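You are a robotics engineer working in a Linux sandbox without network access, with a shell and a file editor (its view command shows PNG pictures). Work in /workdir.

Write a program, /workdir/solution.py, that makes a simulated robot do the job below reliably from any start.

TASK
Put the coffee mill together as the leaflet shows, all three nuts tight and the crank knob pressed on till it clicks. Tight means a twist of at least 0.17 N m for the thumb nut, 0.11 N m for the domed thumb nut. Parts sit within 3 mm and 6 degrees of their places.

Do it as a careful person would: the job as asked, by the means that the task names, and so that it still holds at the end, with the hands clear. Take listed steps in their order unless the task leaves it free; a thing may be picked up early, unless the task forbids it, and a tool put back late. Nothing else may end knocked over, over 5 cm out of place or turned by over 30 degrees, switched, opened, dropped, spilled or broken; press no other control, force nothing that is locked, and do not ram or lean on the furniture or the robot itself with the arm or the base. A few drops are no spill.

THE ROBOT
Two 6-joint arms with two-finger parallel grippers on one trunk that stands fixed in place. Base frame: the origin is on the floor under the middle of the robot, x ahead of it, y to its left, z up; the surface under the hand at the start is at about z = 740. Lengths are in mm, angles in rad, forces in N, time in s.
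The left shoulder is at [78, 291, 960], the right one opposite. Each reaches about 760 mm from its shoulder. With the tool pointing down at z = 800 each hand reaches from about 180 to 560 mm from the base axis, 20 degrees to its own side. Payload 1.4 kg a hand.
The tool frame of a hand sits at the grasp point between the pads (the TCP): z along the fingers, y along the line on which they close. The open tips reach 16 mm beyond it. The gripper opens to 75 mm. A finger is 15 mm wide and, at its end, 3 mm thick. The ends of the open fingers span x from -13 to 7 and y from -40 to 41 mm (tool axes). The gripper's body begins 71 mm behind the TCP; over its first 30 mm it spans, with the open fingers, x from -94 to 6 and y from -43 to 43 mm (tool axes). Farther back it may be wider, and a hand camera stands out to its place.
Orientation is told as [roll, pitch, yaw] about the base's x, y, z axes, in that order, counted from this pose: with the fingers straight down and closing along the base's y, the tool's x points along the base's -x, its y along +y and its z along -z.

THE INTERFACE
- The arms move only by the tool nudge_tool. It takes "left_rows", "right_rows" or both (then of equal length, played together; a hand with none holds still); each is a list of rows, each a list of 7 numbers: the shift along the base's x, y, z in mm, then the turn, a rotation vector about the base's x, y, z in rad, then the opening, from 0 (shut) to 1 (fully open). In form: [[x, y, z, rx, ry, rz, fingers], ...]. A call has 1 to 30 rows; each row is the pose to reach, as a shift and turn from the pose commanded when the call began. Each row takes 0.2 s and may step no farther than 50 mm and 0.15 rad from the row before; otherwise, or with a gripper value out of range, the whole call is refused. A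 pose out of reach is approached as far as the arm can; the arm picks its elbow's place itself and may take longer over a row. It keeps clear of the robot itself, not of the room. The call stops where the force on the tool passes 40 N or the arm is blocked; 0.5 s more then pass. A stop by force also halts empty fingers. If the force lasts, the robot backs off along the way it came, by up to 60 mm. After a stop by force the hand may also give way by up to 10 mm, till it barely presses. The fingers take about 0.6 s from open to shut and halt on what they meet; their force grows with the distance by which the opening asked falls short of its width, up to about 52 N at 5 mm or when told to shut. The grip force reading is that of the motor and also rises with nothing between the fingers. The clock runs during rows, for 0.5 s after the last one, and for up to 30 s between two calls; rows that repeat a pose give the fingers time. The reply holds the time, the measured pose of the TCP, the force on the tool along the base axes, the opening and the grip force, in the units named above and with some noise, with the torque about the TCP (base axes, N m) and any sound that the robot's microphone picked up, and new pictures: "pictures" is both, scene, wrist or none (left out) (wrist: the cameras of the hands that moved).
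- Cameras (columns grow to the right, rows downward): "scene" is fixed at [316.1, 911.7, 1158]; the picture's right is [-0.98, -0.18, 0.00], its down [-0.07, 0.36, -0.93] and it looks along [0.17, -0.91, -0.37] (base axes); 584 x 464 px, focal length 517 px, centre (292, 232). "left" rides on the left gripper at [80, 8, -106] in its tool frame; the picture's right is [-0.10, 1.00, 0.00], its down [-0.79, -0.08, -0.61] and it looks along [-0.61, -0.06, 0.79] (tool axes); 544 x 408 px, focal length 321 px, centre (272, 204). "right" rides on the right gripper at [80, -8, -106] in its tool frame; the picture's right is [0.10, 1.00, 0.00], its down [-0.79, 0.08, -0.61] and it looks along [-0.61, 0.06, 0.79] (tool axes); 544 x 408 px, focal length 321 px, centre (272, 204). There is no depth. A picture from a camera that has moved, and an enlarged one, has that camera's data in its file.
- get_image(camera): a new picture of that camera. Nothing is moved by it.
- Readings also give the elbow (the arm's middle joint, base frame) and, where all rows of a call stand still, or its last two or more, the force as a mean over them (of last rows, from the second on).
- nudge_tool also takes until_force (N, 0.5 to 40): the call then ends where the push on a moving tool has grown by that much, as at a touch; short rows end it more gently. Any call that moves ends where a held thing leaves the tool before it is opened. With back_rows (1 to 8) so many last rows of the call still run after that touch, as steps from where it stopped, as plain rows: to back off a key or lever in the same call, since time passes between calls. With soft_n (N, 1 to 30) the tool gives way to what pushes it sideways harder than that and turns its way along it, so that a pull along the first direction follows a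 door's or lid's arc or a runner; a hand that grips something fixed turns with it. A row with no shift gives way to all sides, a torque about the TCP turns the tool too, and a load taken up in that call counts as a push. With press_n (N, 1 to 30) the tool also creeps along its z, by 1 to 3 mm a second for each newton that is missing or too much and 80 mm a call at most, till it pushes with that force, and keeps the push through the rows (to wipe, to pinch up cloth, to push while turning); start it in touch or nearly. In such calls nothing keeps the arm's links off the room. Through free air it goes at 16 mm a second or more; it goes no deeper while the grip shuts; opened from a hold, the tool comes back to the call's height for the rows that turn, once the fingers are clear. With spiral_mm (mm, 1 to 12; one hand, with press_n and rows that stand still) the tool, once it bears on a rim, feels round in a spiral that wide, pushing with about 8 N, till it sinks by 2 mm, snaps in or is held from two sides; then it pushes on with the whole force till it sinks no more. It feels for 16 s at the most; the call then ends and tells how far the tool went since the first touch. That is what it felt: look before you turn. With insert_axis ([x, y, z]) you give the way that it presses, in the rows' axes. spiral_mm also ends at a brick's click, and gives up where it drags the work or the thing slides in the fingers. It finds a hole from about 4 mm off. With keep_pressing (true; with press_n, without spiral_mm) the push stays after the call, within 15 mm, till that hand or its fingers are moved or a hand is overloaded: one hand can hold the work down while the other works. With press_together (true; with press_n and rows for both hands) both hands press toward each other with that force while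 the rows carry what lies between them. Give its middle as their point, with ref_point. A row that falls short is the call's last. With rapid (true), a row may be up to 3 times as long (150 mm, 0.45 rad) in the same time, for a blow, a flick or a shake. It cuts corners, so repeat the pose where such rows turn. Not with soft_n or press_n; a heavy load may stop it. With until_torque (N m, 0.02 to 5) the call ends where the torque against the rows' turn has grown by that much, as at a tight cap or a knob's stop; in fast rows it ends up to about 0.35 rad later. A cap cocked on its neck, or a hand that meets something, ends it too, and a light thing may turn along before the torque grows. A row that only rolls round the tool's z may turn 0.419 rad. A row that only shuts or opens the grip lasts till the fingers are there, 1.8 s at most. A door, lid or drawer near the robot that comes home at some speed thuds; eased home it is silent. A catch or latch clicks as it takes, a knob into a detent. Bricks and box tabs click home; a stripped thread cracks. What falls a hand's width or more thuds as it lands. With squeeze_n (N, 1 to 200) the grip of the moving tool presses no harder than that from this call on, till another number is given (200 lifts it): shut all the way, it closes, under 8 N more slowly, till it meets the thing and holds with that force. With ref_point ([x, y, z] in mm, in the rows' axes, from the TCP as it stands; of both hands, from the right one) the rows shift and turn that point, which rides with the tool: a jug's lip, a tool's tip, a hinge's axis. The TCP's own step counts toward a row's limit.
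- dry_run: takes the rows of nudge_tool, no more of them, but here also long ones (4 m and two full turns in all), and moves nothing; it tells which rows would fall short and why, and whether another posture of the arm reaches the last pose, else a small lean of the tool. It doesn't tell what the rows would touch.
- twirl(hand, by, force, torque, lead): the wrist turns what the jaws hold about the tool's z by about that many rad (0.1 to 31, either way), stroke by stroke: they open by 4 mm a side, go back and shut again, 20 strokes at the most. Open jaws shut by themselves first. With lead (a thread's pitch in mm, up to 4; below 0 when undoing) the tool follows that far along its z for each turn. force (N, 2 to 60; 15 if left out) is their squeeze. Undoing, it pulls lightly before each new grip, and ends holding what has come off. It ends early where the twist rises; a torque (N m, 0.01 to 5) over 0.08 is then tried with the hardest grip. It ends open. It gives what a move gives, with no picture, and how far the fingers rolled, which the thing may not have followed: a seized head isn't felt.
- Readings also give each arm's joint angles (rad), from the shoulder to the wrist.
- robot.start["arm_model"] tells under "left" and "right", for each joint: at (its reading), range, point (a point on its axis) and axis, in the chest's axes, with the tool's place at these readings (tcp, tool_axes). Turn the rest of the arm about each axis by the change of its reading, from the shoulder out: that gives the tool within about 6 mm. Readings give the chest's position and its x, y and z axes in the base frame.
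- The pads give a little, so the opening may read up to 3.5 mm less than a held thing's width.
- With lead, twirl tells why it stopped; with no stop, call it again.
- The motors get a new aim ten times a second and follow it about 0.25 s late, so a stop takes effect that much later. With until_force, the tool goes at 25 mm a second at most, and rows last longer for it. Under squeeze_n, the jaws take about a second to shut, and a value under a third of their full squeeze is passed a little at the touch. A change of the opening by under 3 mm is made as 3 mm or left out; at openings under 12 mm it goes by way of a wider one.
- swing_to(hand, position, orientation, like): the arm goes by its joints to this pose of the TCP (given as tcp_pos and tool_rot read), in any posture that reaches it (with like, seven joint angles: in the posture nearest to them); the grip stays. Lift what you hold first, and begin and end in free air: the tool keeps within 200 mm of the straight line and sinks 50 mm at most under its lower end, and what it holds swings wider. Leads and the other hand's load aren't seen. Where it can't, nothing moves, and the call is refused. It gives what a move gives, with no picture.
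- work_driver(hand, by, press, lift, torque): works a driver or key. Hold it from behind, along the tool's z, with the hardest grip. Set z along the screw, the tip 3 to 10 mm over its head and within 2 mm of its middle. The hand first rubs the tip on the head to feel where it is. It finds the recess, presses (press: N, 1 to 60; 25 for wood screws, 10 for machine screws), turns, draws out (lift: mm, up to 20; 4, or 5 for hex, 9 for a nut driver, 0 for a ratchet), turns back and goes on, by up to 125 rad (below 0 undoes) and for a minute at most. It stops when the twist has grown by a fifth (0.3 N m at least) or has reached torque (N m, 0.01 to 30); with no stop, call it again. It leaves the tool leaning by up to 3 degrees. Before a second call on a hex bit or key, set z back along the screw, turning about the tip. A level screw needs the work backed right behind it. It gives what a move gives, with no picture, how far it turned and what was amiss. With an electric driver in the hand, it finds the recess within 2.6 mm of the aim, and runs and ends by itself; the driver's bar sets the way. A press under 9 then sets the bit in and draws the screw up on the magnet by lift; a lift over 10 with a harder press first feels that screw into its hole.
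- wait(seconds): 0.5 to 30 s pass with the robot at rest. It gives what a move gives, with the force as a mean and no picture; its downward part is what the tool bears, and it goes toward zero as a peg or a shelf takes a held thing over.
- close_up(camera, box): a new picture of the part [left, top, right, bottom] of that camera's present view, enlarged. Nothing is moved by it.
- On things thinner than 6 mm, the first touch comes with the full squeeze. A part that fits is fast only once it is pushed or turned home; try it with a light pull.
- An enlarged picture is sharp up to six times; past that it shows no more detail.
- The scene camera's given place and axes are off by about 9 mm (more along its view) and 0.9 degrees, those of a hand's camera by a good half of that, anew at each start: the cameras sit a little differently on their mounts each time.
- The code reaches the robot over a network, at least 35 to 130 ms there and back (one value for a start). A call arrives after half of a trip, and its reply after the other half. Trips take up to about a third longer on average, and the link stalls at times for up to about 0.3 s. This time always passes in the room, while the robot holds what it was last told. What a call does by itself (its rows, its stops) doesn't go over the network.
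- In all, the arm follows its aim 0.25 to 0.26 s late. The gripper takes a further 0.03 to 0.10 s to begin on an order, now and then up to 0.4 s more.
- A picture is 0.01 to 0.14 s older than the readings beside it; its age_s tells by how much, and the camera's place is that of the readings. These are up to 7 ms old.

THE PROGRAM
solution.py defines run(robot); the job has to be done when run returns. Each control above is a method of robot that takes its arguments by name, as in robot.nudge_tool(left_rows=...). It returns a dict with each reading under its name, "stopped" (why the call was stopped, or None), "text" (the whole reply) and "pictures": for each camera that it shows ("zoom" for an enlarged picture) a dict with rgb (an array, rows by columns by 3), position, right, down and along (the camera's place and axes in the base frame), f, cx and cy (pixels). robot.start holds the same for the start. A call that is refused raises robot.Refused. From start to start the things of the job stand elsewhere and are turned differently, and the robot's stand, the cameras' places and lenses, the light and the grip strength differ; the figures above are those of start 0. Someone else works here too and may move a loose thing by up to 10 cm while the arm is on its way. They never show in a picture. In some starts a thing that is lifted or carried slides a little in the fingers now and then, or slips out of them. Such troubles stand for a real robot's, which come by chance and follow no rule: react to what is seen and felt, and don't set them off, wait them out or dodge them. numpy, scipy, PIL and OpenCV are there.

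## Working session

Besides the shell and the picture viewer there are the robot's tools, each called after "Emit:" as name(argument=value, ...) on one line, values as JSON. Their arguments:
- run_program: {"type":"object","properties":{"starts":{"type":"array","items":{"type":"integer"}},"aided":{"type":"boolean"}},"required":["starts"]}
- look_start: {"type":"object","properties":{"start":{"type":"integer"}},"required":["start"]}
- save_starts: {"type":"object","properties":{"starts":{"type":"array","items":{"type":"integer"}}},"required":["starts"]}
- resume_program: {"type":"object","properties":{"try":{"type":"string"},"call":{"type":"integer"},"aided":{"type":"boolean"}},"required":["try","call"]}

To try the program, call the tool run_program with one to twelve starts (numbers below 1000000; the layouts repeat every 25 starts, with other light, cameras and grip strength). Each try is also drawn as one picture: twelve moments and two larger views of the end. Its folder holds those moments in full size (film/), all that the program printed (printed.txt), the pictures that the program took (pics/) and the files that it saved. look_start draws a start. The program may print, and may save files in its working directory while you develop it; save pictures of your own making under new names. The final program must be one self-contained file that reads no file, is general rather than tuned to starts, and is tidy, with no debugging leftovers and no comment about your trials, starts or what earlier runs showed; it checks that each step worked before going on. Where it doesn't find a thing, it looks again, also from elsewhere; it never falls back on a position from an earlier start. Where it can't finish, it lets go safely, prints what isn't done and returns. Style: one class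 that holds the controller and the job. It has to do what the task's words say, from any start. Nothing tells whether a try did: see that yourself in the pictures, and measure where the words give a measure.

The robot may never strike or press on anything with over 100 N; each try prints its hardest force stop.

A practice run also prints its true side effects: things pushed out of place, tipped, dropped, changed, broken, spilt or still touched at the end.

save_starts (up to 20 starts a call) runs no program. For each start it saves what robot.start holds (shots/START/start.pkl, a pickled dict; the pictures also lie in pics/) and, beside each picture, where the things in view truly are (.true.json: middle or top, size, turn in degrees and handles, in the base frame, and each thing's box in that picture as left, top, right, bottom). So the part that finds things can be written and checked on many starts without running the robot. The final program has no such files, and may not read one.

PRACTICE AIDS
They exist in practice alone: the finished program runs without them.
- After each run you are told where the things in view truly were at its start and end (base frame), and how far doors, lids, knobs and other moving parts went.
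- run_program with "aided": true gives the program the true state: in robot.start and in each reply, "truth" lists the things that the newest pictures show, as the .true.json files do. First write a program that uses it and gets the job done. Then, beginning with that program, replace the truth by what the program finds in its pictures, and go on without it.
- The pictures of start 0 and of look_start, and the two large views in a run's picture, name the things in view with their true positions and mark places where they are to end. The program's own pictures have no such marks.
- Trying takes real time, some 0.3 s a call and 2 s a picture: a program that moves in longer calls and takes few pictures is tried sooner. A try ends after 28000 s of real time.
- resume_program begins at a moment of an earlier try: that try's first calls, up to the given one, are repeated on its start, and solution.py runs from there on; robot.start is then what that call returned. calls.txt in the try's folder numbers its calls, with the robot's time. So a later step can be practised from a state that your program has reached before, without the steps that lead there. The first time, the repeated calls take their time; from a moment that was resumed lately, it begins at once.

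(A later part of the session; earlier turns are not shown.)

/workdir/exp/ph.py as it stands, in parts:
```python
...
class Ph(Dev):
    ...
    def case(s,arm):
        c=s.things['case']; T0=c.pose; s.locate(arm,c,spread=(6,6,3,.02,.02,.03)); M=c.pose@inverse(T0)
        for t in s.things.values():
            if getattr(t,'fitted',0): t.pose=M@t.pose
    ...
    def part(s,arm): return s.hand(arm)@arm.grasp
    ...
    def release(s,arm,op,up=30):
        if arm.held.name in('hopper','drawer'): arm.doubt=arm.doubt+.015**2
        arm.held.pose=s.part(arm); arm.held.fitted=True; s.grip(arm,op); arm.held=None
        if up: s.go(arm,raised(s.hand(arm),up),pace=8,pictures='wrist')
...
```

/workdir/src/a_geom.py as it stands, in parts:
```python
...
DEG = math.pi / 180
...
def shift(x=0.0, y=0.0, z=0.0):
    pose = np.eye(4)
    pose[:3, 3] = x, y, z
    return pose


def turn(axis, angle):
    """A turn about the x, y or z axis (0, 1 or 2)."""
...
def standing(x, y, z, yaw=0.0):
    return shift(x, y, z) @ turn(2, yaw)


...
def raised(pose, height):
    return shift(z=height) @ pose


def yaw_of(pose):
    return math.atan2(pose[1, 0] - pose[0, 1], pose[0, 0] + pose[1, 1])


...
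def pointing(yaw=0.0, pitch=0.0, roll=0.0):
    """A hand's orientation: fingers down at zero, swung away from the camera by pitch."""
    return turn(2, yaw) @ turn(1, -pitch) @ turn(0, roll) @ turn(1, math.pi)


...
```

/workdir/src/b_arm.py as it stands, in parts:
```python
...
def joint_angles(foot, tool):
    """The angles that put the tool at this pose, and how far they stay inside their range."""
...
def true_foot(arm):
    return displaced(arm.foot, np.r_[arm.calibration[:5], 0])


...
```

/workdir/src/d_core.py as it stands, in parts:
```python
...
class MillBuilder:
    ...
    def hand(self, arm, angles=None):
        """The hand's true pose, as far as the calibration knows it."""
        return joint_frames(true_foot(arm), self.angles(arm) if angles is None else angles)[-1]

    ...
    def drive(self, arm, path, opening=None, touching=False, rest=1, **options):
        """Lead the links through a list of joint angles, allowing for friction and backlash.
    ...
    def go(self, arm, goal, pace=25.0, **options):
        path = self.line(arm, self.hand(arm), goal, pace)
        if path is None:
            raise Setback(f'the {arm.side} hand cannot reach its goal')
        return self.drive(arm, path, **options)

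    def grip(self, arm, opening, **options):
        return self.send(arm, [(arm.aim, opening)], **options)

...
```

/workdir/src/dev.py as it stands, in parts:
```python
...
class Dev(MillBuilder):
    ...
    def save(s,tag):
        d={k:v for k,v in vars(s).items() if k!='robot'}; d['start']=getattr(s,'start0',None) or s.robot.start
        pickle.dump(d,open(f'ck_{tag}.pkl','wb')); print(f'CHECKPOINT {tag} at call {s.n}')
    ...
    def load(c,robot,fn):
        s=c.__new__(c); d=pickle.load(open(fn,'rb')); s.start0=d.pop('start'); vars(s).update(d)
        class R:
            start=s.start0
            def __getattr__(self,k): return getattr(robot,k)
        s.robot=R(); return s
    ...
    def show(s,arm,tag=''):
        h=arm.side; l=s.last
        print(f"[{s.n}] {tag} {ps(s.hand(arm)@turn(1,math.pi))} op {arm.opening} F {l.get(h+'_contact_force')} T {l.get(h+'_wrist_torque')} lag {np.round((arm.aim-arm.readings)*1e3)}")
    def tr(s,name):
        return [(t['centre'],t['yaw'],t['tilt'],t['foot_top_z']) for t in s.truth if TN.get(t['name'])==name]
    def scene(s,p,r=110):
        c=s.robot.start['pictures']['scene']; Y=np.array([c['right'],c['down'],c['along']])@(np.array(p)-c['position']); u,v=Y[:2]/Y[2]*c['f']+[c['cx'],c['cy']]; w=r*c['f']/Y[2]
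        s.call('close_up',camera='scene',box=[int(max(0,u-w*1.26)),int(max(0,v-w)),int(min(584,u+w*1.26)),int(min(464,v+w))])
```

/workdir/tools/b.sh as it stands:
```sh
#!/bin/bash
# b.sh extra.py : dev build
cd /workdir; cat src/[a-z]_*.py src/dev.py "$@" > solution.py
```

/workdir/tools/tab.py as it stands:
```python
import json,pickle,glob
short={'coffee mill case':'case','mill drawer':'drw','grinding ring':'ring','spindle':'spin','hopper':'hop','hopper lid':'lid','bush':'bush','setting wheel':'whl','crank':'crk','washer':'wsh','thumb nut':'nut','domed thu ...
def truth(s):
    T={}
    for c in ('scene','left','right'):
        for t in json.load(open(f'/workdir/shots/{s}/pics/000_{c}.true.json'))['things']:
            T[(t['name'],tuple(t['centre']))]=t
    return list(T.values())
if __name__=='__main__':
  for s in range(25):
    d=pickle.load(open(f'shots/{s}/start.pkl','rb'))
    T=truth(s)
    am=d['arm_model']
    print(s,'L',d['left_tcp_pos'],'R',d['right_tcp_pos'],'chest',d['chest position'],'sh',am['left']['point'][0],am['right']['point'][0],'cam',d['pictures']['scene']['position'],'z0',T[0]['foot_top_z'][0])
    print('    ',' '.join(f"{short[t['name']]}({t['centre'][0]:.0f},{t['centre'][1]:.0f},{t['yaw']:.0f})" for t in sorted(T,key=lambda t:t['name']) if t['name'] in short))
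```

```bash
cd /workdir; ls runs; ls runs/033_start15; tail -60 runs/033_start15/printed.txt | cut -c1-260; python3 tools/tab.py | head -60 | cut -c1-250
```

```text
002_start1
004_start1
005_start12
006_start1
007_start12
008_start1
008_start12
009_start13
009_start2
009_start6
010_start12
011_start12
012_start12
013_start12
014_start11
015_start11
016_start11
017_start11
018_start11
019_start11
020_start11
020_start12
021_start15
022_start15
023_start11
024_start15
025_start15
026_start15
027_start15
028_start15
029_start15
030_start15
031_start15
032_start15
033_start15
calls.txt
ck_caged.pkl
ck_turned.pkl
film
film.png
pics
printed.txt
solution.py
v205_44_right.jpg
[([404.0, 215.0, 901.0], -32.0, 5, [895.0, 906.0])] [([398.0, 173.0, 910.0], -98.0, 9, [891.0, 929.0])] [([404.0, 214.0, 917.0], -82.0, 9, [914.0, 921.0])] [([404.0, 215.0, 935.0], 26.0, 1, [923.0, 947.0])]
45 -30 0.52 33.6 | 45 0 0.46 43.0 | 45 30 0.22 35.9 | 60 -30 0.69 32.7 | 60 0 0.62 42.8 | 60 30 0.37 35.4 | 75 -30 0.75 28.7 | 75 0 0.74 38.3 | 75 30 0.33 31.7 | 85 -30 0.39 24.8 | 85 0 0.48 26.8 | 85 30 0.22 26.8 | (407.1,215.2,744.4 yaw -94.5 tilt -0.2,-0.6)
every row is in reach
CHECKPOINT caged at call 209
range -130.86247541038682 104.05022059325076
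[211] stroke 0 0.3 (392.2,214.1,941.7 yaw -130.2 tilt -0.4,0.0) op 22.6 F [5.8, -2.9, 1.7] T [0.04, 0.05, 0.08] lag [  7. -15.  11.  -7.  -9. -20.]
    [([402.0, 214.0, 935.0], -85.0, 1, [923.0, 947.0])] [] [([396.0, 173.0, 910.0], -99.0, 10, [891.0, 929.0])]
[215] stroke 1 1.0 (391.0,213.7,940.9 yaw -130.4 tilt 0.2,0.2) op 23.2 F [5.7, -3.8, 1.9] T [0.03, 0.07, 0.13] lag [  6. -18.  15. -17.  -2. -14.]
    [([403.0, 216.0, 934.0], 40.0, 0, [923.0, 946.0])] [] [([396.0, 174.0, 910.0], -99.0, 9, [891.0, 929.0])]
[219] stroke 2 1.6 (392.7,213.7,941.2 yaw -130.3 tilt -0.2,0.0) op 23.4 F [5.4, -4.1, 2.4] T [-0.01, 0.0, 0.08] lag [  7. -21.  21. -16.  -7. -17.]
    [([404.0, 215.0, 934.0], 166.0, 1, [922.0, 945.0])] [] [([392.0, 175.0, 909.0], -107.0, 11, [889.0, 930.0])]
[223] stroke 3 2.3 (392.8,213.9,940.8 yaw -130.0 tilt -0.3,-0.0) op 23.0 F [5.7, -3.0, 2.5] T [-0.03, 0.03, 0.07] lag [  7. -19.  19. -14.  -9. -23.]
    [([403.0, 215.0, 933.0], -55.0, 1, [921.0, 945.0])] [] [([391.0, 175.0, 909.0], -107.0, 11, [889.0, 929.0])]
[227] stroke 4 2.9 (392.3,213.8,939.0 yaw -129.9 tilt -0.5,0.2) op 23.2 F [5.5, -2.3, 1.4] T [-0.03, 0.05, 0.1] lag [  7. -15.  10.  -5.  -7. -25.]
    [([403.0, 215.0, 932.0], 79.0, 1, [921.0, 944.0])] [] [([391.0, 175.0, 909.0], -108.0, 11, [889.0, 929.0])]
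[231] stroke 5 3.6 (392.9,214.1,938.3 yaw -130.0 tilt -0.4,-0.2) op 22.8 F [6.0, -3.4, 2.0] T [0.0, 0.0, 0.14] lag [  8. -20.  15.  -8. -12. -23.]
    [([404.0, 216.0, 932.0], -146.0, 0, [920.0, 943.0])] [] [([392.0, 175.0, 909.0], -106.0, 10, [890.0, 928.0])]
[235] stroke 6 4.2 (393.5,214.2,937.7 yaw -130.0 tilt -0.3,-0.1) op 23.2 F [6.9, -2.0, 1.9] T [-0.01, -0.02, 0.05] lag [  6. -23.  19. -12. -10. -21.]
    [([404.0, 215.0, 931.0], -12.0, 1, [919.0, 943.0])] [] [([393.0, 174.0, 910.0], -105.0, 8, [892.0, 928.0])]
[239] stroke 7 4.9 (391.5,214.1,936.9 yaw -130.0 tilt -0.2,-0.0) op 22.6 F [4.3, -3.1, 2.6] T [0.05, -0.03, 0.13] lag [  8. -17.  12. -11.  -8. -22.]
    [([403.0, 216.0, 930.0], 124.0, 0, [919.0, 942.0])] [] [([395.0, 175.0, 911.0], -101.0, 6, [895.0, 927.0])]
[243] stroke 8 5.5 (393.5,214.9,936.5 yaw -130.0 tilt -0.3,-0.1) op 23.2 F [5.9, -3.2, 1.7] T [-0.02, -0.01, 0.09] lag [  4. -22.  18. -12. -10. -19.]
    [([404.0, 216.0, 930.0], -108.0, 0, [918.0, 941.0])] [] [([394.0, 175.0, 911.0], -104.0, 5, [896.0, 927.0])]
[247] stroke 9 6.2 (392.9,213.9,936.0 yaw -129.9 tilt -0.2,-0.0) op 22.8 F [6.0, -2.9, 0.9] T [0.02, 0.07, 0.14] lag [  7. -22.  20. -14.  -8. -24.]
    [([403.0, 214.0, 929.0], 35.0, 1, [918.0, 941.0])] [] [([394.0, 173.0, 913.0], -102.0, 3, [900.0, 926.0])]
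[251] stroke 10 6.8 (394.3,215.7,935.3 yaw -129.2 tilt -0.7,-0.2) op 23.2 F [5.9, -3.5, 1.4] T [-0.03, 0.04, 0.15] lag [  3. -21.  16.  -5. -15. -32.]
    [([404.0, 215.0, 929.0], 11.0, 1, [918.0, 941.0])] [] [([391.0, 175.0, 914.0], -108.0, 1, [902.0, 925.0])]
   [255] nudge_tool stopped in row 9 (left hand): the held thing left the tool; the commanded pose is now the measured one ['stopped in row 9 (left hand): the held thing left the tool; the commanded pose is now the measured one']
[255] stroke 11 7.5 (407.0,210.5,936.2 yaw -7.7 tilt -2.8,0.4) op 0.0 F [0.0, 0.4, -0.1] T [0.04, 0.07, 0.0] lag [0. 0. 0. 0. 0. 0.]
    [([399.0, 214.0, 930.0], 28.0, 3, [917.0, 942.0])] [] [([392.0, 173.0, 911.0], -99.0, 6, [895.0, 927.0])]
   [259] nudge_tool stopped in row 11 (left hand): the held thing left the tool; the commanded pose is now the measured one ['stopped in row 11 (left hand): the held thing left the tool; the commanded pose is now the measured one']
[259] stroke 12 8.1 (403.2,203.3,933.8 yaw -31.7 tilt -2.7,0.7) op 0.0 F [-5.5, 0.4, -2.7] T [-0.03, 0.03, -0.07] lag [0. 0. 0. 0. 0. 0.]
    [([399.0, 214.0, 929.0], 25.0, 2, [917.0, 942.0])] [] [([390.0, 174.0, 911.0], -103.0, 6, [895.0, 927.0])]
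   [263] nudge_tool stopped in row 10 (left hand): the held thing left the tool; the commanded pose is now the measured one ['stopped in row 10 (left hand): the held thing left the tool; the commanded pose is now the measured one']
[263] stroke 13 8.8 (404.0,206.9,934.5 yaw -24.9 tilt -1.8,0.8) op 0.0 F [-0.1, -1.1, 0.7] T [0.08, -0.04, 0.08] lag [0. 0. 0. 0. 0. 0.]
    [([399.0, 216.0, 929.0], 25.0, 2, [917.0, 942.0])] [] [([390.0, 175.0, 912.0], -104.0, 5, [897.0, 927.0])]
CHECKPOINT turned at call 265
0 L [289.3, 168.9, 1018.2] R [273.2, -445.5, 991.9] chest [-0.0, 0.0, 960.1] sh [60.0, 300.0, -40.9] [60.0, -300.0, -40.9] cam [ 316.1  911.7 1158. ] z0 740.0
     bush(440,155,-73) case(565,148,-173) crk(350,409,85) knob(300,-71,166) dome(369,-68,-6) ring(458,10,143) hop(544,337,159) lid(353,297,176) drw(289,30,0) whl(389,178,92) spin(569,-71,-82) nut(378,-7,32) nut(690,-98,-8) wsh(518,-78,-82)
1 L [308.7, 121.4, 996.8] R [305.6, -133.5, 995.2] chest [-0.0, -0.1, 959.9] sh [60.0, 300.0, -40.9] [60.0, -300.0, -40.9] cam [ 119.5 -584.3 1128.3] z0 740.0
     bush(531,-187,178) case(531,86,81) crk(360,231,101) knob(541,-49,37) dome(413,185,0) ring(437,-56,104) hop(608,293,-166) lid(441,258,89) drw(371,74,1) whl(456,-169,76) spin(680,-116,-100) nut(349,-121,128) nut(674,27,58) wsh(629,-107,-100)
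2 L [315.2, 117.4, 995.6] R [276.6, -186.1, 1016.4] chest [0.1, 0.0, 960.1] sh [60.0, 300.0, -40.9] [60.0, -300.0, -40.9] cam [ 260.5 -696.3 1226.3] z0 740.0
     bush(633,-200,1) case(456,35,-8) crk(238,225,-81) knob(427,-107,-125) dome(235,59,-153) ring(307,-54,-30) hop(510,316,-123) lid(358,220,-2) drw(317,74,5) whl(581,22,-69) spin(541,-114,-94) nut(371,-96,5) nut(569,-45,47) wsh(490,-110,-94)
3 L [336.3, 255.3, 995.5] R [296.4, -401.7, 990.8] chest [-0.1, -0.0, 960.1] sh [60.0, 300.0, -40.9] [60.0, -300.0, -40.9] cam [ 138.6  884.  1290.9] z0 740.0
     bush(263,396,161) case(530,188,26) crk(306,323,-95) knob(300,0,52) dome(397,18,-33) ring(610,7,34) hop(514,369,2) lid(388,354,-91) drw(338,198,-102) whl(319,101,164) spin(516,-33,-114) nut(301,-136,-146) nut(714,-86,36) wsh(468,-11,-114)
4 L [250.1, 104.5, 1023.5] R [306.1, -132.1, 995.3] chest [-0.1, 0.0, 960.0] sh [60.0, 300.0, -40.9] [60.0, -300.0, -40.9] cam [ -83.2  893.2 1180.9] z0 740.0
     case(455,105,155) crk(201,299,-131) knob(438,-44,147) dome(574,-193,-174) ring(213,-110,-44) hop(463,317,109) lid(317,279,-83) drw(233,53,173) whl(285,182,-36) spin(362,-66,-64) nut(520,-61,19) nut(307,122,123) wsh(315,-89,-64)
5 L [331.8, 214.0, 994.1] R [266.1, -57.0, 994.3] chest [-0.1, -0.2, 960.2] sh [60.0, 300.0, -40.9] [60.0, -300.0, -40.9] cam [  14.4  820.8 1115.3] z0 740.0
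     bush(408,294,-22) case(576,189,-91) crk(370,366,-147) knob(353,-106,56) dome(579,-41,-151) ring(365,46,22) hop(637,348,-3) lid(499,331,-81) drw(408,165,-155) whl(454,-29,-161) spin(527,42,-87) nut(376,-16,-8) nut(634,-88,157) wsh(475,39,-87)
6 L [267.0, 57.0, 995.9] R [300.7, -255.3, 994.0] chest [0.0, -0.0, 959.9] sh [60.0, 300.0, -40.9] [60.0, -300.0, -40.9] cam [ 118.7  744.3 1255.3] z0 740.0
     bush(280,-45,-95) case(424,48,-99) crk(255,224,-108) knob(279,-188,19) dome(340,-201,164) ring(364,-97,-122) hop(499,235,103) lid(350,195,-172) drw(282,70,1) whl(549,-71,52) spin(481,-217,-74) nut(251,-290,-105) nut(452,-69,134) wsh(431,-231,-74
7 L [310.0, 118.8, 996.0] R [308.3, -122.0, 995.7] chest [0.1, -0.0, 960.0] sh [60.0, 300.0, -40.9] [60.0, -300.0, -40.9] cam [ 105.6 1111.7 1243. ] z0 740.0
     bush(393,-46,-121) case(510,56,-103) crk(261,264,-86) knob(397,-112,-3) dome(387,133,-134) ring(323,-171,58) hop(495,234,92) lid(351,254,-144) drw(308,51,3) whl(380,7,180) spin(535,-157,-77) nut(258,-157,174) nut(479,-88,8) wsh(484,-169,-77)
8 L [257.8, 89.8, 995.1] R [310.6, -117.7, 994.7] chest [-0.0, -0.0, 959.8] sh [60.0, 300.0, -40.9] [60.0, -300.0, -40.9] cam [  54.5  769.3 1255.9] z0 740.0
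     case(479,80,-94) crk(296,301,-101) knob(336,206,160) dome(515,-152,15) ring(416,-49,-160) hop(563,370,52) lid(400,300,-177) drw(318,94,-144) whl(306,-75,10) spin(610,-76,-78) nut(559,193,-34) nut(633,14,1) wsh(559,-87,-78)
9 L [296.1, 150.9, 994.6] R [291.4, -159.2, 993.8] chest [0.0, -0.1, 960.0] sh [60.0, 300.0, -40.9] [60.0, -300.0, -40.9] cam [   9.7 -949.  1189.9] z0 740.0
     bush(321,-74,145) case(480,124,-91) crk(461,365,95) knob(331,-143,97) dome(618,21,-75) ring(390,2,-173) hop(578,280,2) lid(366,281,-109) drw(336,138,3) whl(395,-88,-99) spin(615,-95,-68) nut(484,-127,-135) nut(620,-29,-36) wsh(567,-114,-68)
10 L [292.5, 156.2, 996.1] R [304.2, -137.1, 994.2] chest [-0.0, 0.1, 960.0] sh [60.0, 300.0, -40.9] [60.0, -300.0, -40.9] cam [ 135.8 -638.3 1125.8] z0 740.0
     bush(449,-116,105) case(491,124,-91) crk(274,318,75) knob(293,-160,27) dome(364,-74,25) ring(614,131,173) hop(584,277,-88) lid(378,323,6) drw(362,89,177) whl(555,-86,-132) spin(487,-54,-88) nut(358,-128,101) nut(559,-22,136) wsh(435,-56,-88)
11 L [303.3, 139.8, 995.6] R [310.9, -118.7, 994.6] chest [0.1, -0.0, 959.8] sh [60.0, 300.0, -40.9] [60.0, -300.0, -40.9] cam [ 185.1  771.9 1193.1] z0 740.0
     bush(556,23,-17) case(429,78,-91) crk(253,250,-72) knob(577,-96,59) dome(552,91,29) ring(322,-50,-121) hop(521,248,73) lid(364,225,-142) drw(263,79,-1) whl(371,-189,132) spin(491,-157,-70) nut(524,-42,131) nut(256,-38,-168) wsh(443,-175,-70)
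12 L [289.7, 166.2, 994.5] R [311.7, -116.9, 995.0] chest [-0.0, -0.1, 960.1] sh [60.0, 300.0, -40.9] [60.0, -300.0, -40.9] cam [ 165.3  754.1 1414.6] z0 740.0
     bush(411,-48,-63) case(368,153,-92) crk(210,349,133) knob(396,8,-94) dome(520,195,-66) ring(497,40,4) hop(463,310,-93) lid(313,361,85) drw(215,182,-20) whl(242,-16,65) spin(523,-52,-96) nut(326,-104,-32) nut(484,94,14) wsh(472,-47,-96)
13 L [304.1, 138.2, 995.3] R [305.8, -127.6, 995.6] chest [-0.0, -0.0, 960.2] sh [60.0, 300.0, -40.9] [60.0, -300.0, -40.9] cam [ 170.  -644.1 1079.9] z0 740.0
     bush(269,-47,103) case(395,188,-5) crk(200,371,-82) knob(207,-144,-101) dome(434,-34,60) ring(439,34,56) hop(472,382,-4) lid(290,334,-3) drw(219,123,32) whl(380,-105,-116) spin(505,-137,-96) nut(288,-4,-45) nut(377,29,-87) wsh(454,-132,-96)
14 L [283.2, 428.8, 991.3] R [325.9, -220.6, 994.4] chest [-0.1, -0.0, 960.1] sh [60.0, 300.0, -40.9] [60.0, -300.0, -40.9] cam [  -5.2 -764.8 1106.2] z0 740.0
     bush(264,-75,-175) case(423,63,-89) crk(242,180,-102) knob(414,-102,27) dome(633,-231,-29) ring(320,-153,-42) hop(515,312,111) lid(355,221,-71) drw(265,35,-173) whl(544,27,0) spin(584,-134,-87) nut(407,-196,-57) nut(587,188,-77) wsh(532,-137,-87
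15 L [280.1, 181.0, 1032.0] R [263.6, -65.4, 994.2] chest [-0.1, -0.0, 959.9] sh [60.0, 300.0, -40.9] [60.0, -300.0, -40.9] cam [ 124.3 -509.4 1149.6] z0 740.0
     bush(563,85,85) case(403,215,-95) crk(233,494,94) knob(478,75,-169) dome(227,63,-16) ring(530,189,108) hop(543,479,-166) lid(304,375,-161) drw(371,45,80) whl(254,221,-103) spin(540,-4,-69) nut(572,265,134) nut(287,130,139) wsh(492,-23,-69)
16 L [312.9, 115.6, 997.0] R [259.9, -463.7, 993.6] chest [-0.1, 0.1, 960.0] sh [60.0, 300.0, -40.9] [60.0, -300.0, -40.9] cam [1.0000e+00 7.1660e+02 1.2601e+03] z0 740.0
     bush(336,136,176) case(491,34,111) crk(246,207,-71) knob(340,-148,97) dome(321,-2,-81) ring(330,81,108) hop(519,295,-49) lid(342,240,-114) drw(244,48,-7) whl(459,-203,-93) spin(517,-126,-100) nut(586,-96,7) nut(571,-184,-110) wsh(466,-116,-100)
17 L [254.6, 92.2, 997.3] R [266.4, -456.9, 991.0] chest [0.1, 0.2, 960.1] sh [60.0, 300.0, -40.9] [60.0, -300.0, -40.9] cam [ 217.4  766.6 1290.5] z0 740.0
     bush(274,158,30) case(446,89,5) crk(250,261,-94) knob(447,-150,30) dome(376,-169,-71) ring(522,-149,-98) hop(509,284,-69) lid(358,290,117) drw(290,0,24) whl(568,50,102) spin(517,-51,-85) nut(582,-59,29) nut(387,-39,117)
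18 L [271.0, 28.5, 997.0] R [312.3, -240.7, 995.0] chest [0.2, 0.3, 960.0] sh [60.0, 300.0, -40.9] [60.0, -300.0, -40.9] cam [ 193.5 -721.5 1169.8] z0 740.0
     bush(530,-136,-99) case(503,21,166) crk(438,210,-89) knob(278,-243,-118) dome(598,-127,59) ring(413,-118,-114) hop(551,200,-91) lid(348,188,63) drw(314,4,-7) whl(347,-242,-39) spin(517,-219,-83) nut(352,-104,-103) nut(338,-167,-173) wsh(465,-226
19 L [259.0, 91.9, 994.8] R [288.0, -167.3, 994.7] chest [-0.3, -0.0, 959.9] sh [60.0, 300.0, -40.9] [60.0, -300.0, -40.9] cam [ 139.7 -758.5 1118. ] z0 740.0
     bush(409,-29,-48) case(490,95,168) crk(276,315,10) knob(253,-276,-20) dome(451,-199,124) ring(311,13,105) hop(491,263,1) lid(308,233,-91) drw(286,106,86) whl(334,-138,159) spin(541,-127,-99) nut(550,-44,36) nut(454,-61,-30) wsh(489,-120,-99)
20 L [263.1, 74.8, 996.2] R [282.6, -177.5, 993.4] chest [-0.0, 0.1, 959.8] sh [60.0, 300.0, -40.9] [60.0, -300.0, -40.9] cam [ 168.2 -757.1 1217.1] z0 740.0
     bush(215,-156,-168) case(385,65,-90) crk(240,263,89) knob(206,-207,108) dome(203,-109,128) ring(284,-79,-26) hop(477,266,1) lid(323,215,-23) drw(229,68,-170) whl(328,-186,-161) spin(452,-96,-107) nut(503,-195,-96) nut(489,107,-102) wsh(403,-80,-
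21 L [297.6, 156.2, 994.6] R [259.5, -78.2, 994.6] chest [0.0, -0.2, 960.1] sh [60.0, 300.0, -40.9] [60.0, -300.0, -40.9] cam [ 268.   962.1 1145.5] z0 740.0
     bush(321,59,-94) case(485,165,-90) crk(294,312,100) knob(431,-68,-16) dome(395,50,73) ring(612,108,-59) hop(554,359,-45) lid(397,366,-68) drw(326,191,84) whl(385,-6,80) spin(591,-65,-70) nut(291,4,106) nut(597,167,6) wsh(542,-83,-70)
22 L [249.1, 113.2, 1019.8] R [262.9, -64.9, 996.0] chest [-0.2, -0.1, 960.0] sh [60.0, 300.0, -40.9] [60.0, -300.0, -40.9] cam [  31.2  941.3 1188.9] z0 740.0
     bush(404,-90,124) case(466,155,-15) crk(305,435,-119) knob(235,-55,-116) dome(487,10,-14) ring(308,136,-112) hop(477,338,-80) lid(312,312,-91) drw(200,316,-170) whl(221,43,-62) spin(404,2,-99) nut(554,-120,-169) wsh(353,10,-99)
23 L [319.4, 230.0, 994.2] R [267.7, -46.1, 994.4] chest [0.0, 0.1, 960.0] sh [60.0, 300.0, -40.9] [60.0, -300.0, -40.9] cam [ 160.4 -566.2 1207.1] z0 740.0
     bush(216,375,147) case(421,172,-95) crk(264,383,-84) knob(245,63,75) dome(273,134,-163) ring(351,11,37) hop(514,387,-47) lid(352,394,113) drw(285,230,-5) whl(579,254,-12) spin(566,-36,-108) nut(492,62,-127) nut(421,51,-158) wsh(517,-20,-108)
24 L [311.1, 115.3, 995.2] R [322.4, -227.2, 994.3] chest [0.0, 0.2, 960.0] sh [60.0, 300.0, -40.9] [60.0, -300.0, -40.9] cam [ -70.9  745.2 1225.6] z0 740.0
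     bush(335,-50,-14) case(435,65,-90) crk(254,220,-44) knob(285,125,172) dome(578,-196,129) ring(463,-102,-102) hop(524,281,-145) lid(367,210,-173) drw(566,65,-169) whl(326,63,174) spin(583,-129,-88) nut(326,-129,-115) nut(399,-95,-89) wsh(531,-130
```

View /workdir/start0/pics/000_scene.png

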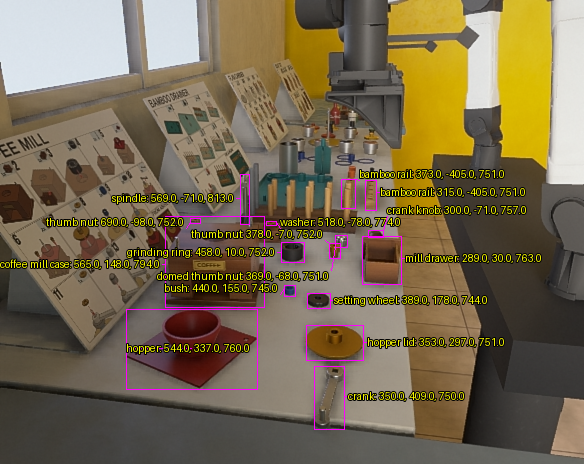

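View /workdir/runs/033_start15/film.png

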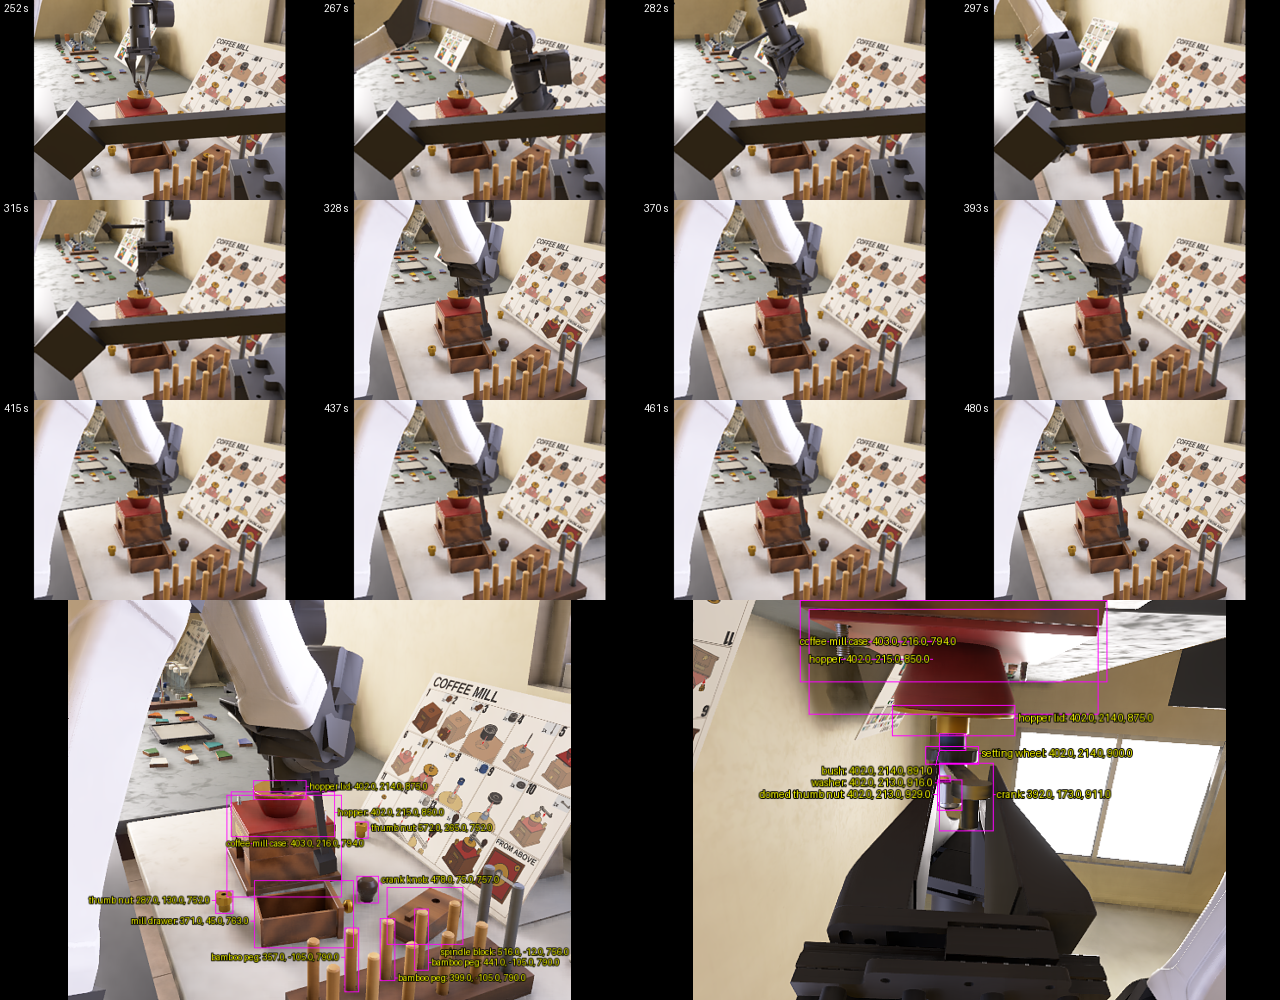

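```bash
cd /workdir; ls runs/033_start15/pics | tail -50; tail -70 runs/033_start15/calls.txt | cut -c1-200
```

```text
245_left.json
245_left.png
246_left.json
246_left.png
248_right.json
248_right.png
252_right.json
252_right.png
252_scene.json
252_scene.png
254_left.json
254_left.png
258_left.json
258_left.png
263_left.json
263_left.png
267_left.json
267_left.png
272_left.json
272_left.png
276_left.json
276_left.png
281_left.json
281_left.png
285_left.json
285_left.png
290_left.json
290_left.png
294_left.json
294_left.png
299_left.json
299_left.png
303_left.json
303_left.png
308_left.json
308_left.png
312_left.json
312_left.png
315_zoom.json
315_zoom.png
197 310.6 s nudge_tool
198 312.4 s nudge_tool
199 314.6 s nudge_tool
200 315.9 s nudge_tool
201 317.1 s nudge_tool
202 317.1 s get_image
203 317.2 s get_image
204 323.0 s nudge_tool
205 323.0 s get_image
206 323.6 s dry_run
207 324.9 s nudge_tool
208 327.1 s nudge_tool
209 328.0 s nudge_tool
210 329.5 s nudge_tool
211 332.1 s nudge_tool
212 333.1 s nudge_tool
213 337.2 s nudge_tool
214 338.8 s nudge_tool
215 343.1 s nudge_tool
216 343.9 s nudge_tool
217 348.1 s nudge_tool
218 349.8 s nudge_tool
219 354.2 s nudge_tool
220 355.2 s nudge_tool
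221 359.3 s nudge_tool
222 360.9 s nudge_tool
223 365.2 s nudge_tool
224 366.2 s nudge_tool
225 370.4 s nudge_tool
226 372.1 s nudge_tool
227 376.5 s nudge_tool
228 377.4 s nudge_tool
229 381.6 s nudge_tool
230 383.2 s nudge_tool
231 387.5 s nudge_tool
232 388.5 s nudge_tool
233 392.8 s nudge_tool
234 394.4 s nudge_tool
235 398.7 s nudge_tool
236 399.7 s nudge_tool
237 403.8 s nudge_tool
238 405.4 s nudge_tool
239 409.8 s nudge_tool
240 410.7 s nudge_tool
241 414.9 s nudge_tool
242 416.6 s nudge_tool
243 421.0 s nudge_tool
244 422.0 s nudge_tool
245 426.2 s nudge_tool
246 427.7 s nudge_tool
247 432.1 s nudge_tool
248 433.0 s nudge_tool
249 437.2 s nudge_tool
250 438.8 s nudge_tool
251 443.1 s nudge_tool
252 444.1 s nudge_tool
253 448.2 s nudge_tool
254 449.8 s nudge_tool
255 452.9 s nudge_tool
256 453.9 s nudge_tool
257 458.9 s nudge_tool
258 460.7 s nudge_tool
259 463.6 s nudge_tool
260 465.0 s nudge_tool
261 469.7 s nudge_tool
262 471.3 s nudge_tool
263 474.0 s nudge_tool
264 475.0 s nudge_tool
265 479.8 s nudge_tool
266 479.8 s close_up
```

```bash
cd /workdir; cat > exp/p17.py <<'EOF'
def run(robot):
    s=Ph.load(robot,'/workdir/runs/033_start15/ck_caged.pkl'); L,R=s.arms; T=s.things; case=T['case']; a=L
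    t=a.held; H=s.hand(a); c=s.part(a)[:3,3]; z=H[2,3]; off=a.grasp[0,3]
    def pose(y,z): return standing(c[0],c[1],z,y)@shift(off)@pointing()
    y=yaw_of(H@turn(1,math.pi)); lo,hi=-125*DEG,100*DEG
    def arc(y0,y1,z0,z1,st=.25):
        n=2+int(abs(y1-y0)/st); return [joint_angles(true_foot(a),pose(y0+(y1-y0)*u,z0+(z1-z0)*u))[0] for u in np.linspace(0,1,n)[1:]]
    tot=0; seated=False
    TZ=lambda: s.last['left_wrist_torque'][2]
    for k in range(16):
        s.grip(a,0,squeeze_n=30)
        while y>lo+.01 and not seated:
            y1=max(lo,y-max(.6,5.4*6.28-tot)); zz=z-min(tot/6.28,7)
            s.drive(a,arc(y,y1,zz-1,zz-1.3),touching=True,rest=2,rapid=True,pictures='wrist' if tot>5.9*6.28 else 'none'); tot+=y-y1; y=y1; s.show(a,f'stroke {k} {tot/6.28:.2f}')
            if tot>5.9*6.28: print('   ',s.tr('dome'),s.tr('crank'))
            seated=TZ()>.18
        s.grip(a,36)
        if seated: break
        s.drive(a,arc(lo,hi,zz,zz),opening=36,rapid=True); y=hi
    s.drive(a,arc(y,0,zz,zz),opening=36,rapid=True); y=0
    s.save('seated')
    s.grip(a,0,squeeze_n=200)
    for k in range(12):
        s.drive(a,arc(y,y-.04,zz,zz,.02),touching=True,rest=3,pictures='wrist' if k%2 else 'none'); y-=.04; s.show(a)
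        if k%2: print('   ',s.tr('dome'),s.tr('crank'),s.tr('case'))
    s.release(a,36,0); s.go(a,raised(s.hand(a),40),pace=8)
    s.grip(R,50); s.go(R,s.hand(R)@shift(z=-50),pace=8,pictures='both')
    print('FREE',*[(n,s.tr(n)) for n in ('dome','crank','washer','wheel','spindle','lid','case')])
    s.save('tight')
    s.scene(case.pose[:3,3]+(0,0,150),70)
EOF
tools/b.sh exp/ph.py exp/slide.py exp/p17.py
```

```text
(no output)
```

Emit:
resume_program(try="033_start15", call=209, aided=true)

```text
start 15: the program ran to its end; ended at 473 s after 70 calls; force stops 0; side effects: none; picture: runs/034_start15/film.png
truly, at the start (base frame, mm): coffee mill case middle [403.0, 215.0, 794.0], turned -95.0 degrees; mill drawer middle [371.0, 45.0, 763.0], turned 80.0 degrees; grinding ring middle [530.0, 189.0, 752.0], turned 108.0 degrees; spindle middle [540.0, -4.0, 813.0], turned -69.0 degrees; hopper middle [543.0, 479.0, 760.0], turned -166.0 degrees; hopper lid middle [304.0, 375.0, 751.0], turned -161.0 degrees; bush middle [563.0, 85.0, 745.0], turned 85.0 degrees; setting wheel middle [254.0, 221.0, 744.0], turned -103.0 degrees; crank middle [233.0, 494.0, 750.0], turned 94.0 degrees; washer middle [492.0, -23.0, 774.0], turned -69.0 degrees; thumb nut middle [572.0, 265.0, 752.0], turned 134.0 degrees; thumb nut middle [287.0, 130.0, 752.0], turned 139.0 degrees; domed thumb nut middle [227.0, 63.0, 751.0], turned -16.0 degrees; crank knob middle [478.0, 75.0, 757.0], turned -169.0 degrees; bamboo peg middle [315.0, -105.0, 790.0], turned -90.0 degrees; bamboo peg middle [315.0, -149.0, 790.0], turned -90.0 degrees
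truly, at the end (base frame, mm): coffee mill case middle [403.0, 216.0, 794.0], turned -95.0 degrees; mill drawer middle [371.0, 45.0, 763.0], turned 80.0 degrees; hopper middle [404.0, 216.0, 850.0], turned 85.0 degrees; hopper lid middle [403.0, 215.0, 875.0], turned 175.0 degrees; bush middle [403.0, 215.0, 891.0], turned 85.0 degrees; setting wheel middle [403.0, 214.0, 900.0], turned -35.0 degrees; crank middle [394.0, 173.0, 912.0], turned -102.0 degrees; washer middle [402.0, 213.0, 916.0], turned -179.0 degrees; thumb nut middle [572.0, 265.0, 752.0], turned 134.0 degrees; thumb nut middle [287.0, 130.0, 752.0], turned 139.0 degrees; domed thumb nut middle [403.0, 214.0, 929.0], turned 18.0 degrees; crank knob middle [478.0, 75.0, 757.0], turned -169.0 degrees; bamboo peg middle [399.0, -105.0, 790.0], turned -90.0 degrees; spindle block middle [516.0, -12.0, 756.0], turned -68.0 degrees; bamboo peg middle [357.0, -105.0, 790.0], turned -90.0 degrees; bamboo peg middle [441.0, -105.0, 790.0], turned -90.0 degrees
3.1, -0.2] T [0.0, 0.03, 0.2] lag [ -8.  16. -11.  11.  -9. -29.]
[266]  (397.2,214.7,935.8 yaw -7.6 tilt -0.2,0.0) op 22.6 F [-7.5, 3.9, 0.1] T [0.03, 0.02, 0.25] lag [ -8.  16. -11.  10.  -8. -31.]
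    [([403.0, 214.0, 929.0], 15.0, 1, [918.0, 941.0])] [([393.0, 174.0, 913.0], -104.0, 2, [901.0, 925.0])] [([403.0, 216.0, 794.0], -95.0, 0, [740.0, 848.0])]
[267]  (396.8,215.0,935.9 yaw -9.5 tilt -0.2,0.0) op 22.6 F [-7.5, 2.4, 0.5] T [0.06, 0.06, 0.26] lag [ -9.  18. -13.  12.  -7. -37.]
[268]  (396.9,214.8,935.4 yaw -11.9 tilt -0.2,0.1) op 22.6 F [-0.5, 1.3, 3.4] T [0.1, 0.11, 0.26] lag [-10.  17.  15.  13.  -5. -34.]
    [([403.0, 214.0, 929.0], 11.0, 1, [917.0, 941.0])] [([392.0, 174.0, 913.0], -106.0, 2, [901.0, 925.0])] [([403.0, 216.0, 794.0], -95.0, 0, [740.0, 848.0])]
[269]  (396.8,214.1,935.2 yaw -14.1 tilt -0.1,0.1) op 22.6 F [-4.2, 1.9, 2.0] T [-0.03, 0.08, 0.23] lag [ -8.  15.  16.  10.  10. -38.]
[270]  (397.2,214.1,936.5 yaw -16.5 tilt -0.4,0.1) op 22.6 F [7.6, -1.2, 1.2] T [0.03, 0.13, 0.28] lag [ -8. -23.  18.  11.   9. -37.]
    [([403.0, 214.0, 929.0], 7.0, 1, [917.0, 941.0])] [([392.0, 174.0, 913.0], -106.0, 2, [901.0, 925.0])] [([403.0, 216.0, 794.0], -95.0, 0, [740.0, 848.0])]
[271]  (396.9,214.2,936.6 yaw -18.7 tilt -0.3,0.1) op 22.6 F [2.4, 1.0, 0.0] T [0.09, 0.14, 0.31] lag [ -9. -24.  19.   9.  -7. -37.]
[272]  (397.6,213.5,936.6 yaw -20.9 tilt -0.5,0.1) op 22.6 F [5.5, -1.2, 0.7] T [0.1, 0.22, 0.34] lag [ -8. -24.  19.  -8.  -9. -40.]
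    [([403.0, 214.0, 929.0], 2.0, 1, [918.0, 941.0])] [([390.0, 175.0, 914.0], -109.0, 1, [902.0, 925.0])] [([403.0, 216.0, 794.0], -95.0, 0, [740.0, 848.0])]
[273]  (397.6,213.4,936.5 yaw -22.8 tilt -0.5,0.1) op 22.6 F [4.8, -1.2, 0.5] T [0.11, 0.23, 0.34] lag [ -8. -25.  22.  -9. -10. -46.]
[274]  (397.8,213.3,936.5 yaw -25.0 tilt -0.4,0.1) op 22.6 F [6.2, -0.3, 1.5] T [0.1, 0.19, 0.42] lag [ -9. -27.  24. -11.  -9. -47.]
    [([404.0, 214.0, 929.0], -2.0, 1, [918.0, 941.0])] [([388.0, 176.0, 914.0], -112.0, 1, [902.0, 925.0])] [([403.0, 216.0, 794.0], -95.0, 0, [740.0, 848.0])]
FREE ('dome', [([403.0, 214.0, 929.0], 18.0, 1, [918.0, 941.0])]) ('crank', [([394.0, 173.0, 912.0], -102.0, 4, [897.0, 926.0])]) ('washer', [([402.0, 213.0, 916.0], -179.0, 4, [914.0, 918.0])]) ('wheel', [([403.0, 214.0, 900.0], -35.0, 4, [894.0, 906.0])]) ('spindle', []) ('lid', [([403.0, 215.0, 875.0], 175.0, 0, [864.0, 886.0])]) ('case', [([403.0, 216.0, 794.0], -95.0, 0, [740.0, 848.0])])
CHECKPOINT tight at call 278
```

```bash
cd /workdir; grep -v '^$' runs/034_start15/printed.txt | cut -c1-240 | tail -62 | head -50; ls runs/034_start15/pics | tail -8
```

```text
[211] stroke 0 0.29 (392.7,213.9,941.6 yaw -124.3 tilt -0.5,0.1) op 22.4 F [6.5, -3.8, 2.3] T [-0.04, 0.06, 0.1] lag [  6. -15.  11.  -6.  -8. -18.]
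[215] stroke 1 0.92 (392.5,214.4,940.2 yaw -124.5 tilt -0.2,-0.0) op 23.0 F [5.7, -2.8, 1.0] T [0.01, -0.02, 0.14] lag [  5. -19.  12.  -9.  -8. -14.]
[219] stroke 2 1.54 (391.7,213.4,940.2 yaw -124.2 tilt -0.2,-0.0) op 22.6 F [5.6, -3.7, 1.9] T [0.02, 0.04, 0.05] lag [  9. -17.  12. -10.  -8. -22.]
[223] stroke 3 2.17 (392.8,213.8,940.6 yaw -124.3 tilt -0.0,0.3) op 22.8 F [5.3, -3.2, 2.2] T [-0.04, 0.0, 0.13] lag [  4. -21.  22. -18.  -2. -15.]
[227] stroke 4 2.80 (392.5,214.1,938.8 yaw -124.5 tilt -0.3,0.0) op 23.0 F [5.6, -4.0, 1.8] T [0.04, 0.0, 0.09] lag [  6. -17.  11.  -7.  -8. -16.]
[231] stroke 5 3.42 (392.9,214.5,938.6 yaw -124.1 tilt -0.4,0.1) op 22.4 F [6.3, -3.5, 1.8] T [0.03, -0.01, 0.06] lag [  4. -17.  12.  -7.  -7. -20.]
[235] stroke 6 4.05 (392.9,214.4,938.5 yaw -124.0 tilt -0.4,0.1) op 22.6 F [6.2, -2.7, 1.6] T [-0.05, 0.03, 0.05] lag [  5. -17.  14.  -9.  -8. -23.]
[239] stroke 7 4.67 (392.5,213.7,935.8 yaw -124.2 tilt 0.0,0.1) op 22.8 F [5.9, -3.1, 1.0] T [0.04, -0.04, 0.1] lag [  6. -23.  15. -10.  -5. -19.]
[243] stroke 8 5.30 (393.2,214.7,936.8 yaw -124.0 tilt -0.4,0.1) op 23.2 F [5.2, -2.1, 1.9] T [0.0, -0.04, 0.06] lag [  4. -17.  13.  -7.  -8. -22.]
[247] stroke 9 5.40 (394.1,217.5,935.2 yaw 63.6 tilt 0.0,-0.2) op 22.8 F [-6.6, 1.9, 0.4] T [0.08, 0.0, 0.1] lag [ -4.  20. -18.   7. -13. -21.]
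[248] stroke 9 5.50 (395.3,216.7,934.9 yaw 29.1 tilt 0.4,-0.3) op 22.8 F [-8.4, 2.1, -0.2] T [0.05, -0.01, 0.07] lag [ -5.  13.  -9.  -0. -13. -19.]
[249] stroke 9 5.59 (395.8,216.0,934.8 yaw -5.1 tilt 0.3,-0.3) op 22.8 F [-8.6, 3.0, -1.4] T [0.12, -0.02, 0.09] lag [ -7.  12.  -8.  -0. -13. -20.]
[250] stroke 9 5.69 (396.2,215.3,935.9 yaw -39.5 tilt -0.2,-0.3) op 22.8 F [8.3, -1.1, 3.5] T [0.1, -0.02, 0.08] lag [ -8. -24.  17. -13. -13. -17.]
[251] stroke 9 5.78 (395.2,214.6,935.7 yaw -73.8 tilt -0.2,-0.3) op 22.8 F [8.1, -1.3, 1.4] T [0.02, -0.01, 0.08] lag [ -8. -25.  19. -14. -13. -19.]
[252] stroke 9 5.88 (393.8,214.8,935.7 yaw -108.4 tilt -0.3,-0.2) op 22.8 F [8.3, -0.9, 2.6] T [0.07, 0.0, 0.05] lag [ -9. -21.  16. -12. -11. -15.]
[253] stroke 9 5.92 (392.4,214.4,935.6 yaw -124.1 tilt -0.6,-0.0) op 22.8 F [5.9, -3.4, 1.8] T [-0.02, 0.07, 0.09] lag [  7. -14.   8.  -5. -12. -22.]
    [([403.0, 215.0, 929.0], 107.0, 1, [918.0, 941.0])] [([396.0, 173.0, 912.0], -99.0, 4, [897.0, 926.0])]
[257] stroke 10 6.02 (395.0,218.3,933.9 yaw 66.4 tilt 0.1,-0.2) op 22.6 F [-7.0, 1.7, 0.4] T [0.07, 0.0, 0.12] lag [ -7.  14. -13.   6. -10. -18.]
    [([403.0, 214.0, 929.0], 78.0, 1, [918.0, 941.0])] [([397.0, 173.0, 911.0], -99.0, 5, [897.0, 926.0])]
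[258] stroke 10 6.11 (395.8,217.1,933.7 yaw 32.4 tilt 0.0,-0.1) op 22.6 F [-7.8, 1.4, 0.7] T [0.07, 0.03, 0.12] lag [ -8.  17. -18.  10.  -8. -24.]
    [([402.0, 214.0, 929.0], 44.0, 1, [918.0, 941.0])] [([396.0, 173.0, 912.0], -98.0, 4, [898.0, 926.0])]
[259] stroke 10 6.21 (397.2,215.2,933.6 yaw -1.2 tilt -0.2,-0.1) op 22.4 F [-7.2, 2.1, -0.1] T [0.13, 0.1, 0.28] lag [ -9.  17. -15.  13. -11. -38.]
    [([404.0, 214.0, 929.0], 14.0, 1, [918.0, 941.0])] [([392.0, 174.0, 914.0], -106.0, 2, [902.0, 926.0])]
CHECKPOINT seated at call 261
[263]  (397.0,215.0,935.8 yaw -1.5 tilt -0.4,0.1) op 22.6 F [-4.9, 2.4, -0.2] T [-0.07, -0.01, 0.11] lag [ -7.  20. -15.  13.   9. -20.]
[264]  (397.5,214.8,935.8 yaw -3.9 tilt -0.2,0.0) op 22.6 F [-6.4, 3.2, 0.9] T [0.03, -0.04, 0.13] lag [ -6.  15.  -9.   9. -10. -19.]
    [([403.0, 214.0, 929.0], 19.0, 1, [918.0, 941.0])] [([394.0, 174.0, 913.0], -103.0, 2, [901.0, 926.0])] [([403.0, 216.0, 794.0], -95.0, 0, [740.0, 848.0])]
[265]  (397.2,214.7,935.9 yaw -5.5 tilt -0.2,0.0) op 22.6 F [-4.1, 3.1, -0.2] T [0.0, 0.03, 0.2] lag [ -8.  16. -11.  11.  -9. -29.]
[266]  (397.2,214.7,935.8 yaw -7.6 tilt -0.2,0.0) op 22.6 F [-7.5, 3.9, 0.1] T [0.03, 0.02, 0.25] lag [ -8.  16. -11.  10.  -8. -31.]
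    [([403.0, 214.0, 929.0], 15.0, 1, [918.0, 941.0])] [([393.0, 174.0, 913.0], -104.0, 2, [901.0, 925.0])] [([403.0, 216.0, 794.0], -95.0, 0, [740.0, 848.0])]
[267]  (396.8,215.0,935.9 yaw -9.5 tilt -0.2,0.0) op 22.6 F [-7.5, 2.4, 0.5] T [0.06, 0.06, 0.26] lag [ -9.  18. -13.  12.  -7. -37.]
[268]  (396.9,214.8,935.4 yaw -11.9 tilt -0.2,0.1) op 22.6 F [-0.5, 1.3, 3.4] T [0.1, 0.11, 0.26] lag [-10.  17.  15.  13.  -5. -34.]
    [([403.0, 214.0, 929.0], 11.0, 1, [917.0, 941.0])] [([392.0, 174.0, 913.0], -106.0, 2, [901.0, 925.0])] [([403.0, 216.0, 794.0], -95.0, 0, [740.0, 848.0])]
[269]  (396.8,214.1,935.2 yaw -14.1 tilt -0.1,0.1) op 22.6 F [-4.2, 1.9, 2.0] T [-0.03, 0.08, 0.23] lag [ -8.  15.  16.  10.  10. -38.]
[270]  (397.2,214.1,936.5 yaw -16.5 tilt -0.4,0.1) op 22.6 F [7.6, -1.2, 1.2] T [0.03, 0.13, 0.28] lag [ -8. -23.  18.  11.   9. -37.]
    [([403.0, 214.0, 929.0], 7.0, 1, [917.0, 941.0])] [([392.0, 174.0, 913.0], -106.0, 2, [901.0, 925.0])] [([403.0, 216.0, 794.0], -95.0, 0, [740.0, 848.0])]
[271]  (396.9,214.2,936.6 yaw -18.7 tilt -0.3,0.1) op 22.6 F [2.4, 1.0, 0.0] T [0.09, 0.14, 0.31] lag [ -9. -24.  19.   9.  -7. -37.]
[272]  (397.6,213.5,936.6 yaw -20.9 tilt -0.5,0.1) op 22.6 F [5.5, -1.2, 0.7] T [0.1, 0.22, 0.34] lag [ -8. -24.  19.  -8.  -9. -40.]
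    [([403.0, 214.0, 929.0], 2.0, 1, [918.0, 941.0])] [([390.0, 175.0, 914.0], -109.0, 1, [902.0, 925.0])] [([403.0, 216.0, 794.0], -95.0, 0, [740.0, 848.0])]
[273]  (397.6,213.4,936.5 yaw -22.8 tilt -0.5,0.1) op 22.6 F [4.8, -1.2, 0.5] T [0.11, 0.23, 0.34] lag [ -8. -25.  22.  -9. -10. -46.]
[274]  (397.8,213.3,936.5 yaw -25.0 tilt -0.4,0.1) op 22.6 F [6.2, -0.3, 1.5] T [0.1, 0.19, 0.42] lag [ -9. -27.  24. -11.  -9. -47.]
    [([404.0, 214.0, 929.0], -2.0, 1, [918.0, 941.0])] [([388.0, 176.0, 914.0], -112.0, 1, [902.0, 925.0])] [([403.0, 216.0, 794.0], -95.0, 0, [740.0, 848.0])]
FREE ('dome', [([403.0, 214.0, 929.0], 18.0, 1, [918.0, 941.0])]) ('crank', [([394.0, 173.0, 912.0], -102.0, 4, [897.0, 926.0])]) ('washer', [([402.0, 213.0, 916.0], -179.0, 4, [914.0, 918.0])]) ('wheel', [([403.0, 214.0, 900.0], -35.0, 4, 
CHECKPOINT tight at call 278
325_left.json
325_left.png
329_right.json
329_right.png
329_scene.json
329_scene.png
330_zoom.json
330_zoom.png
```

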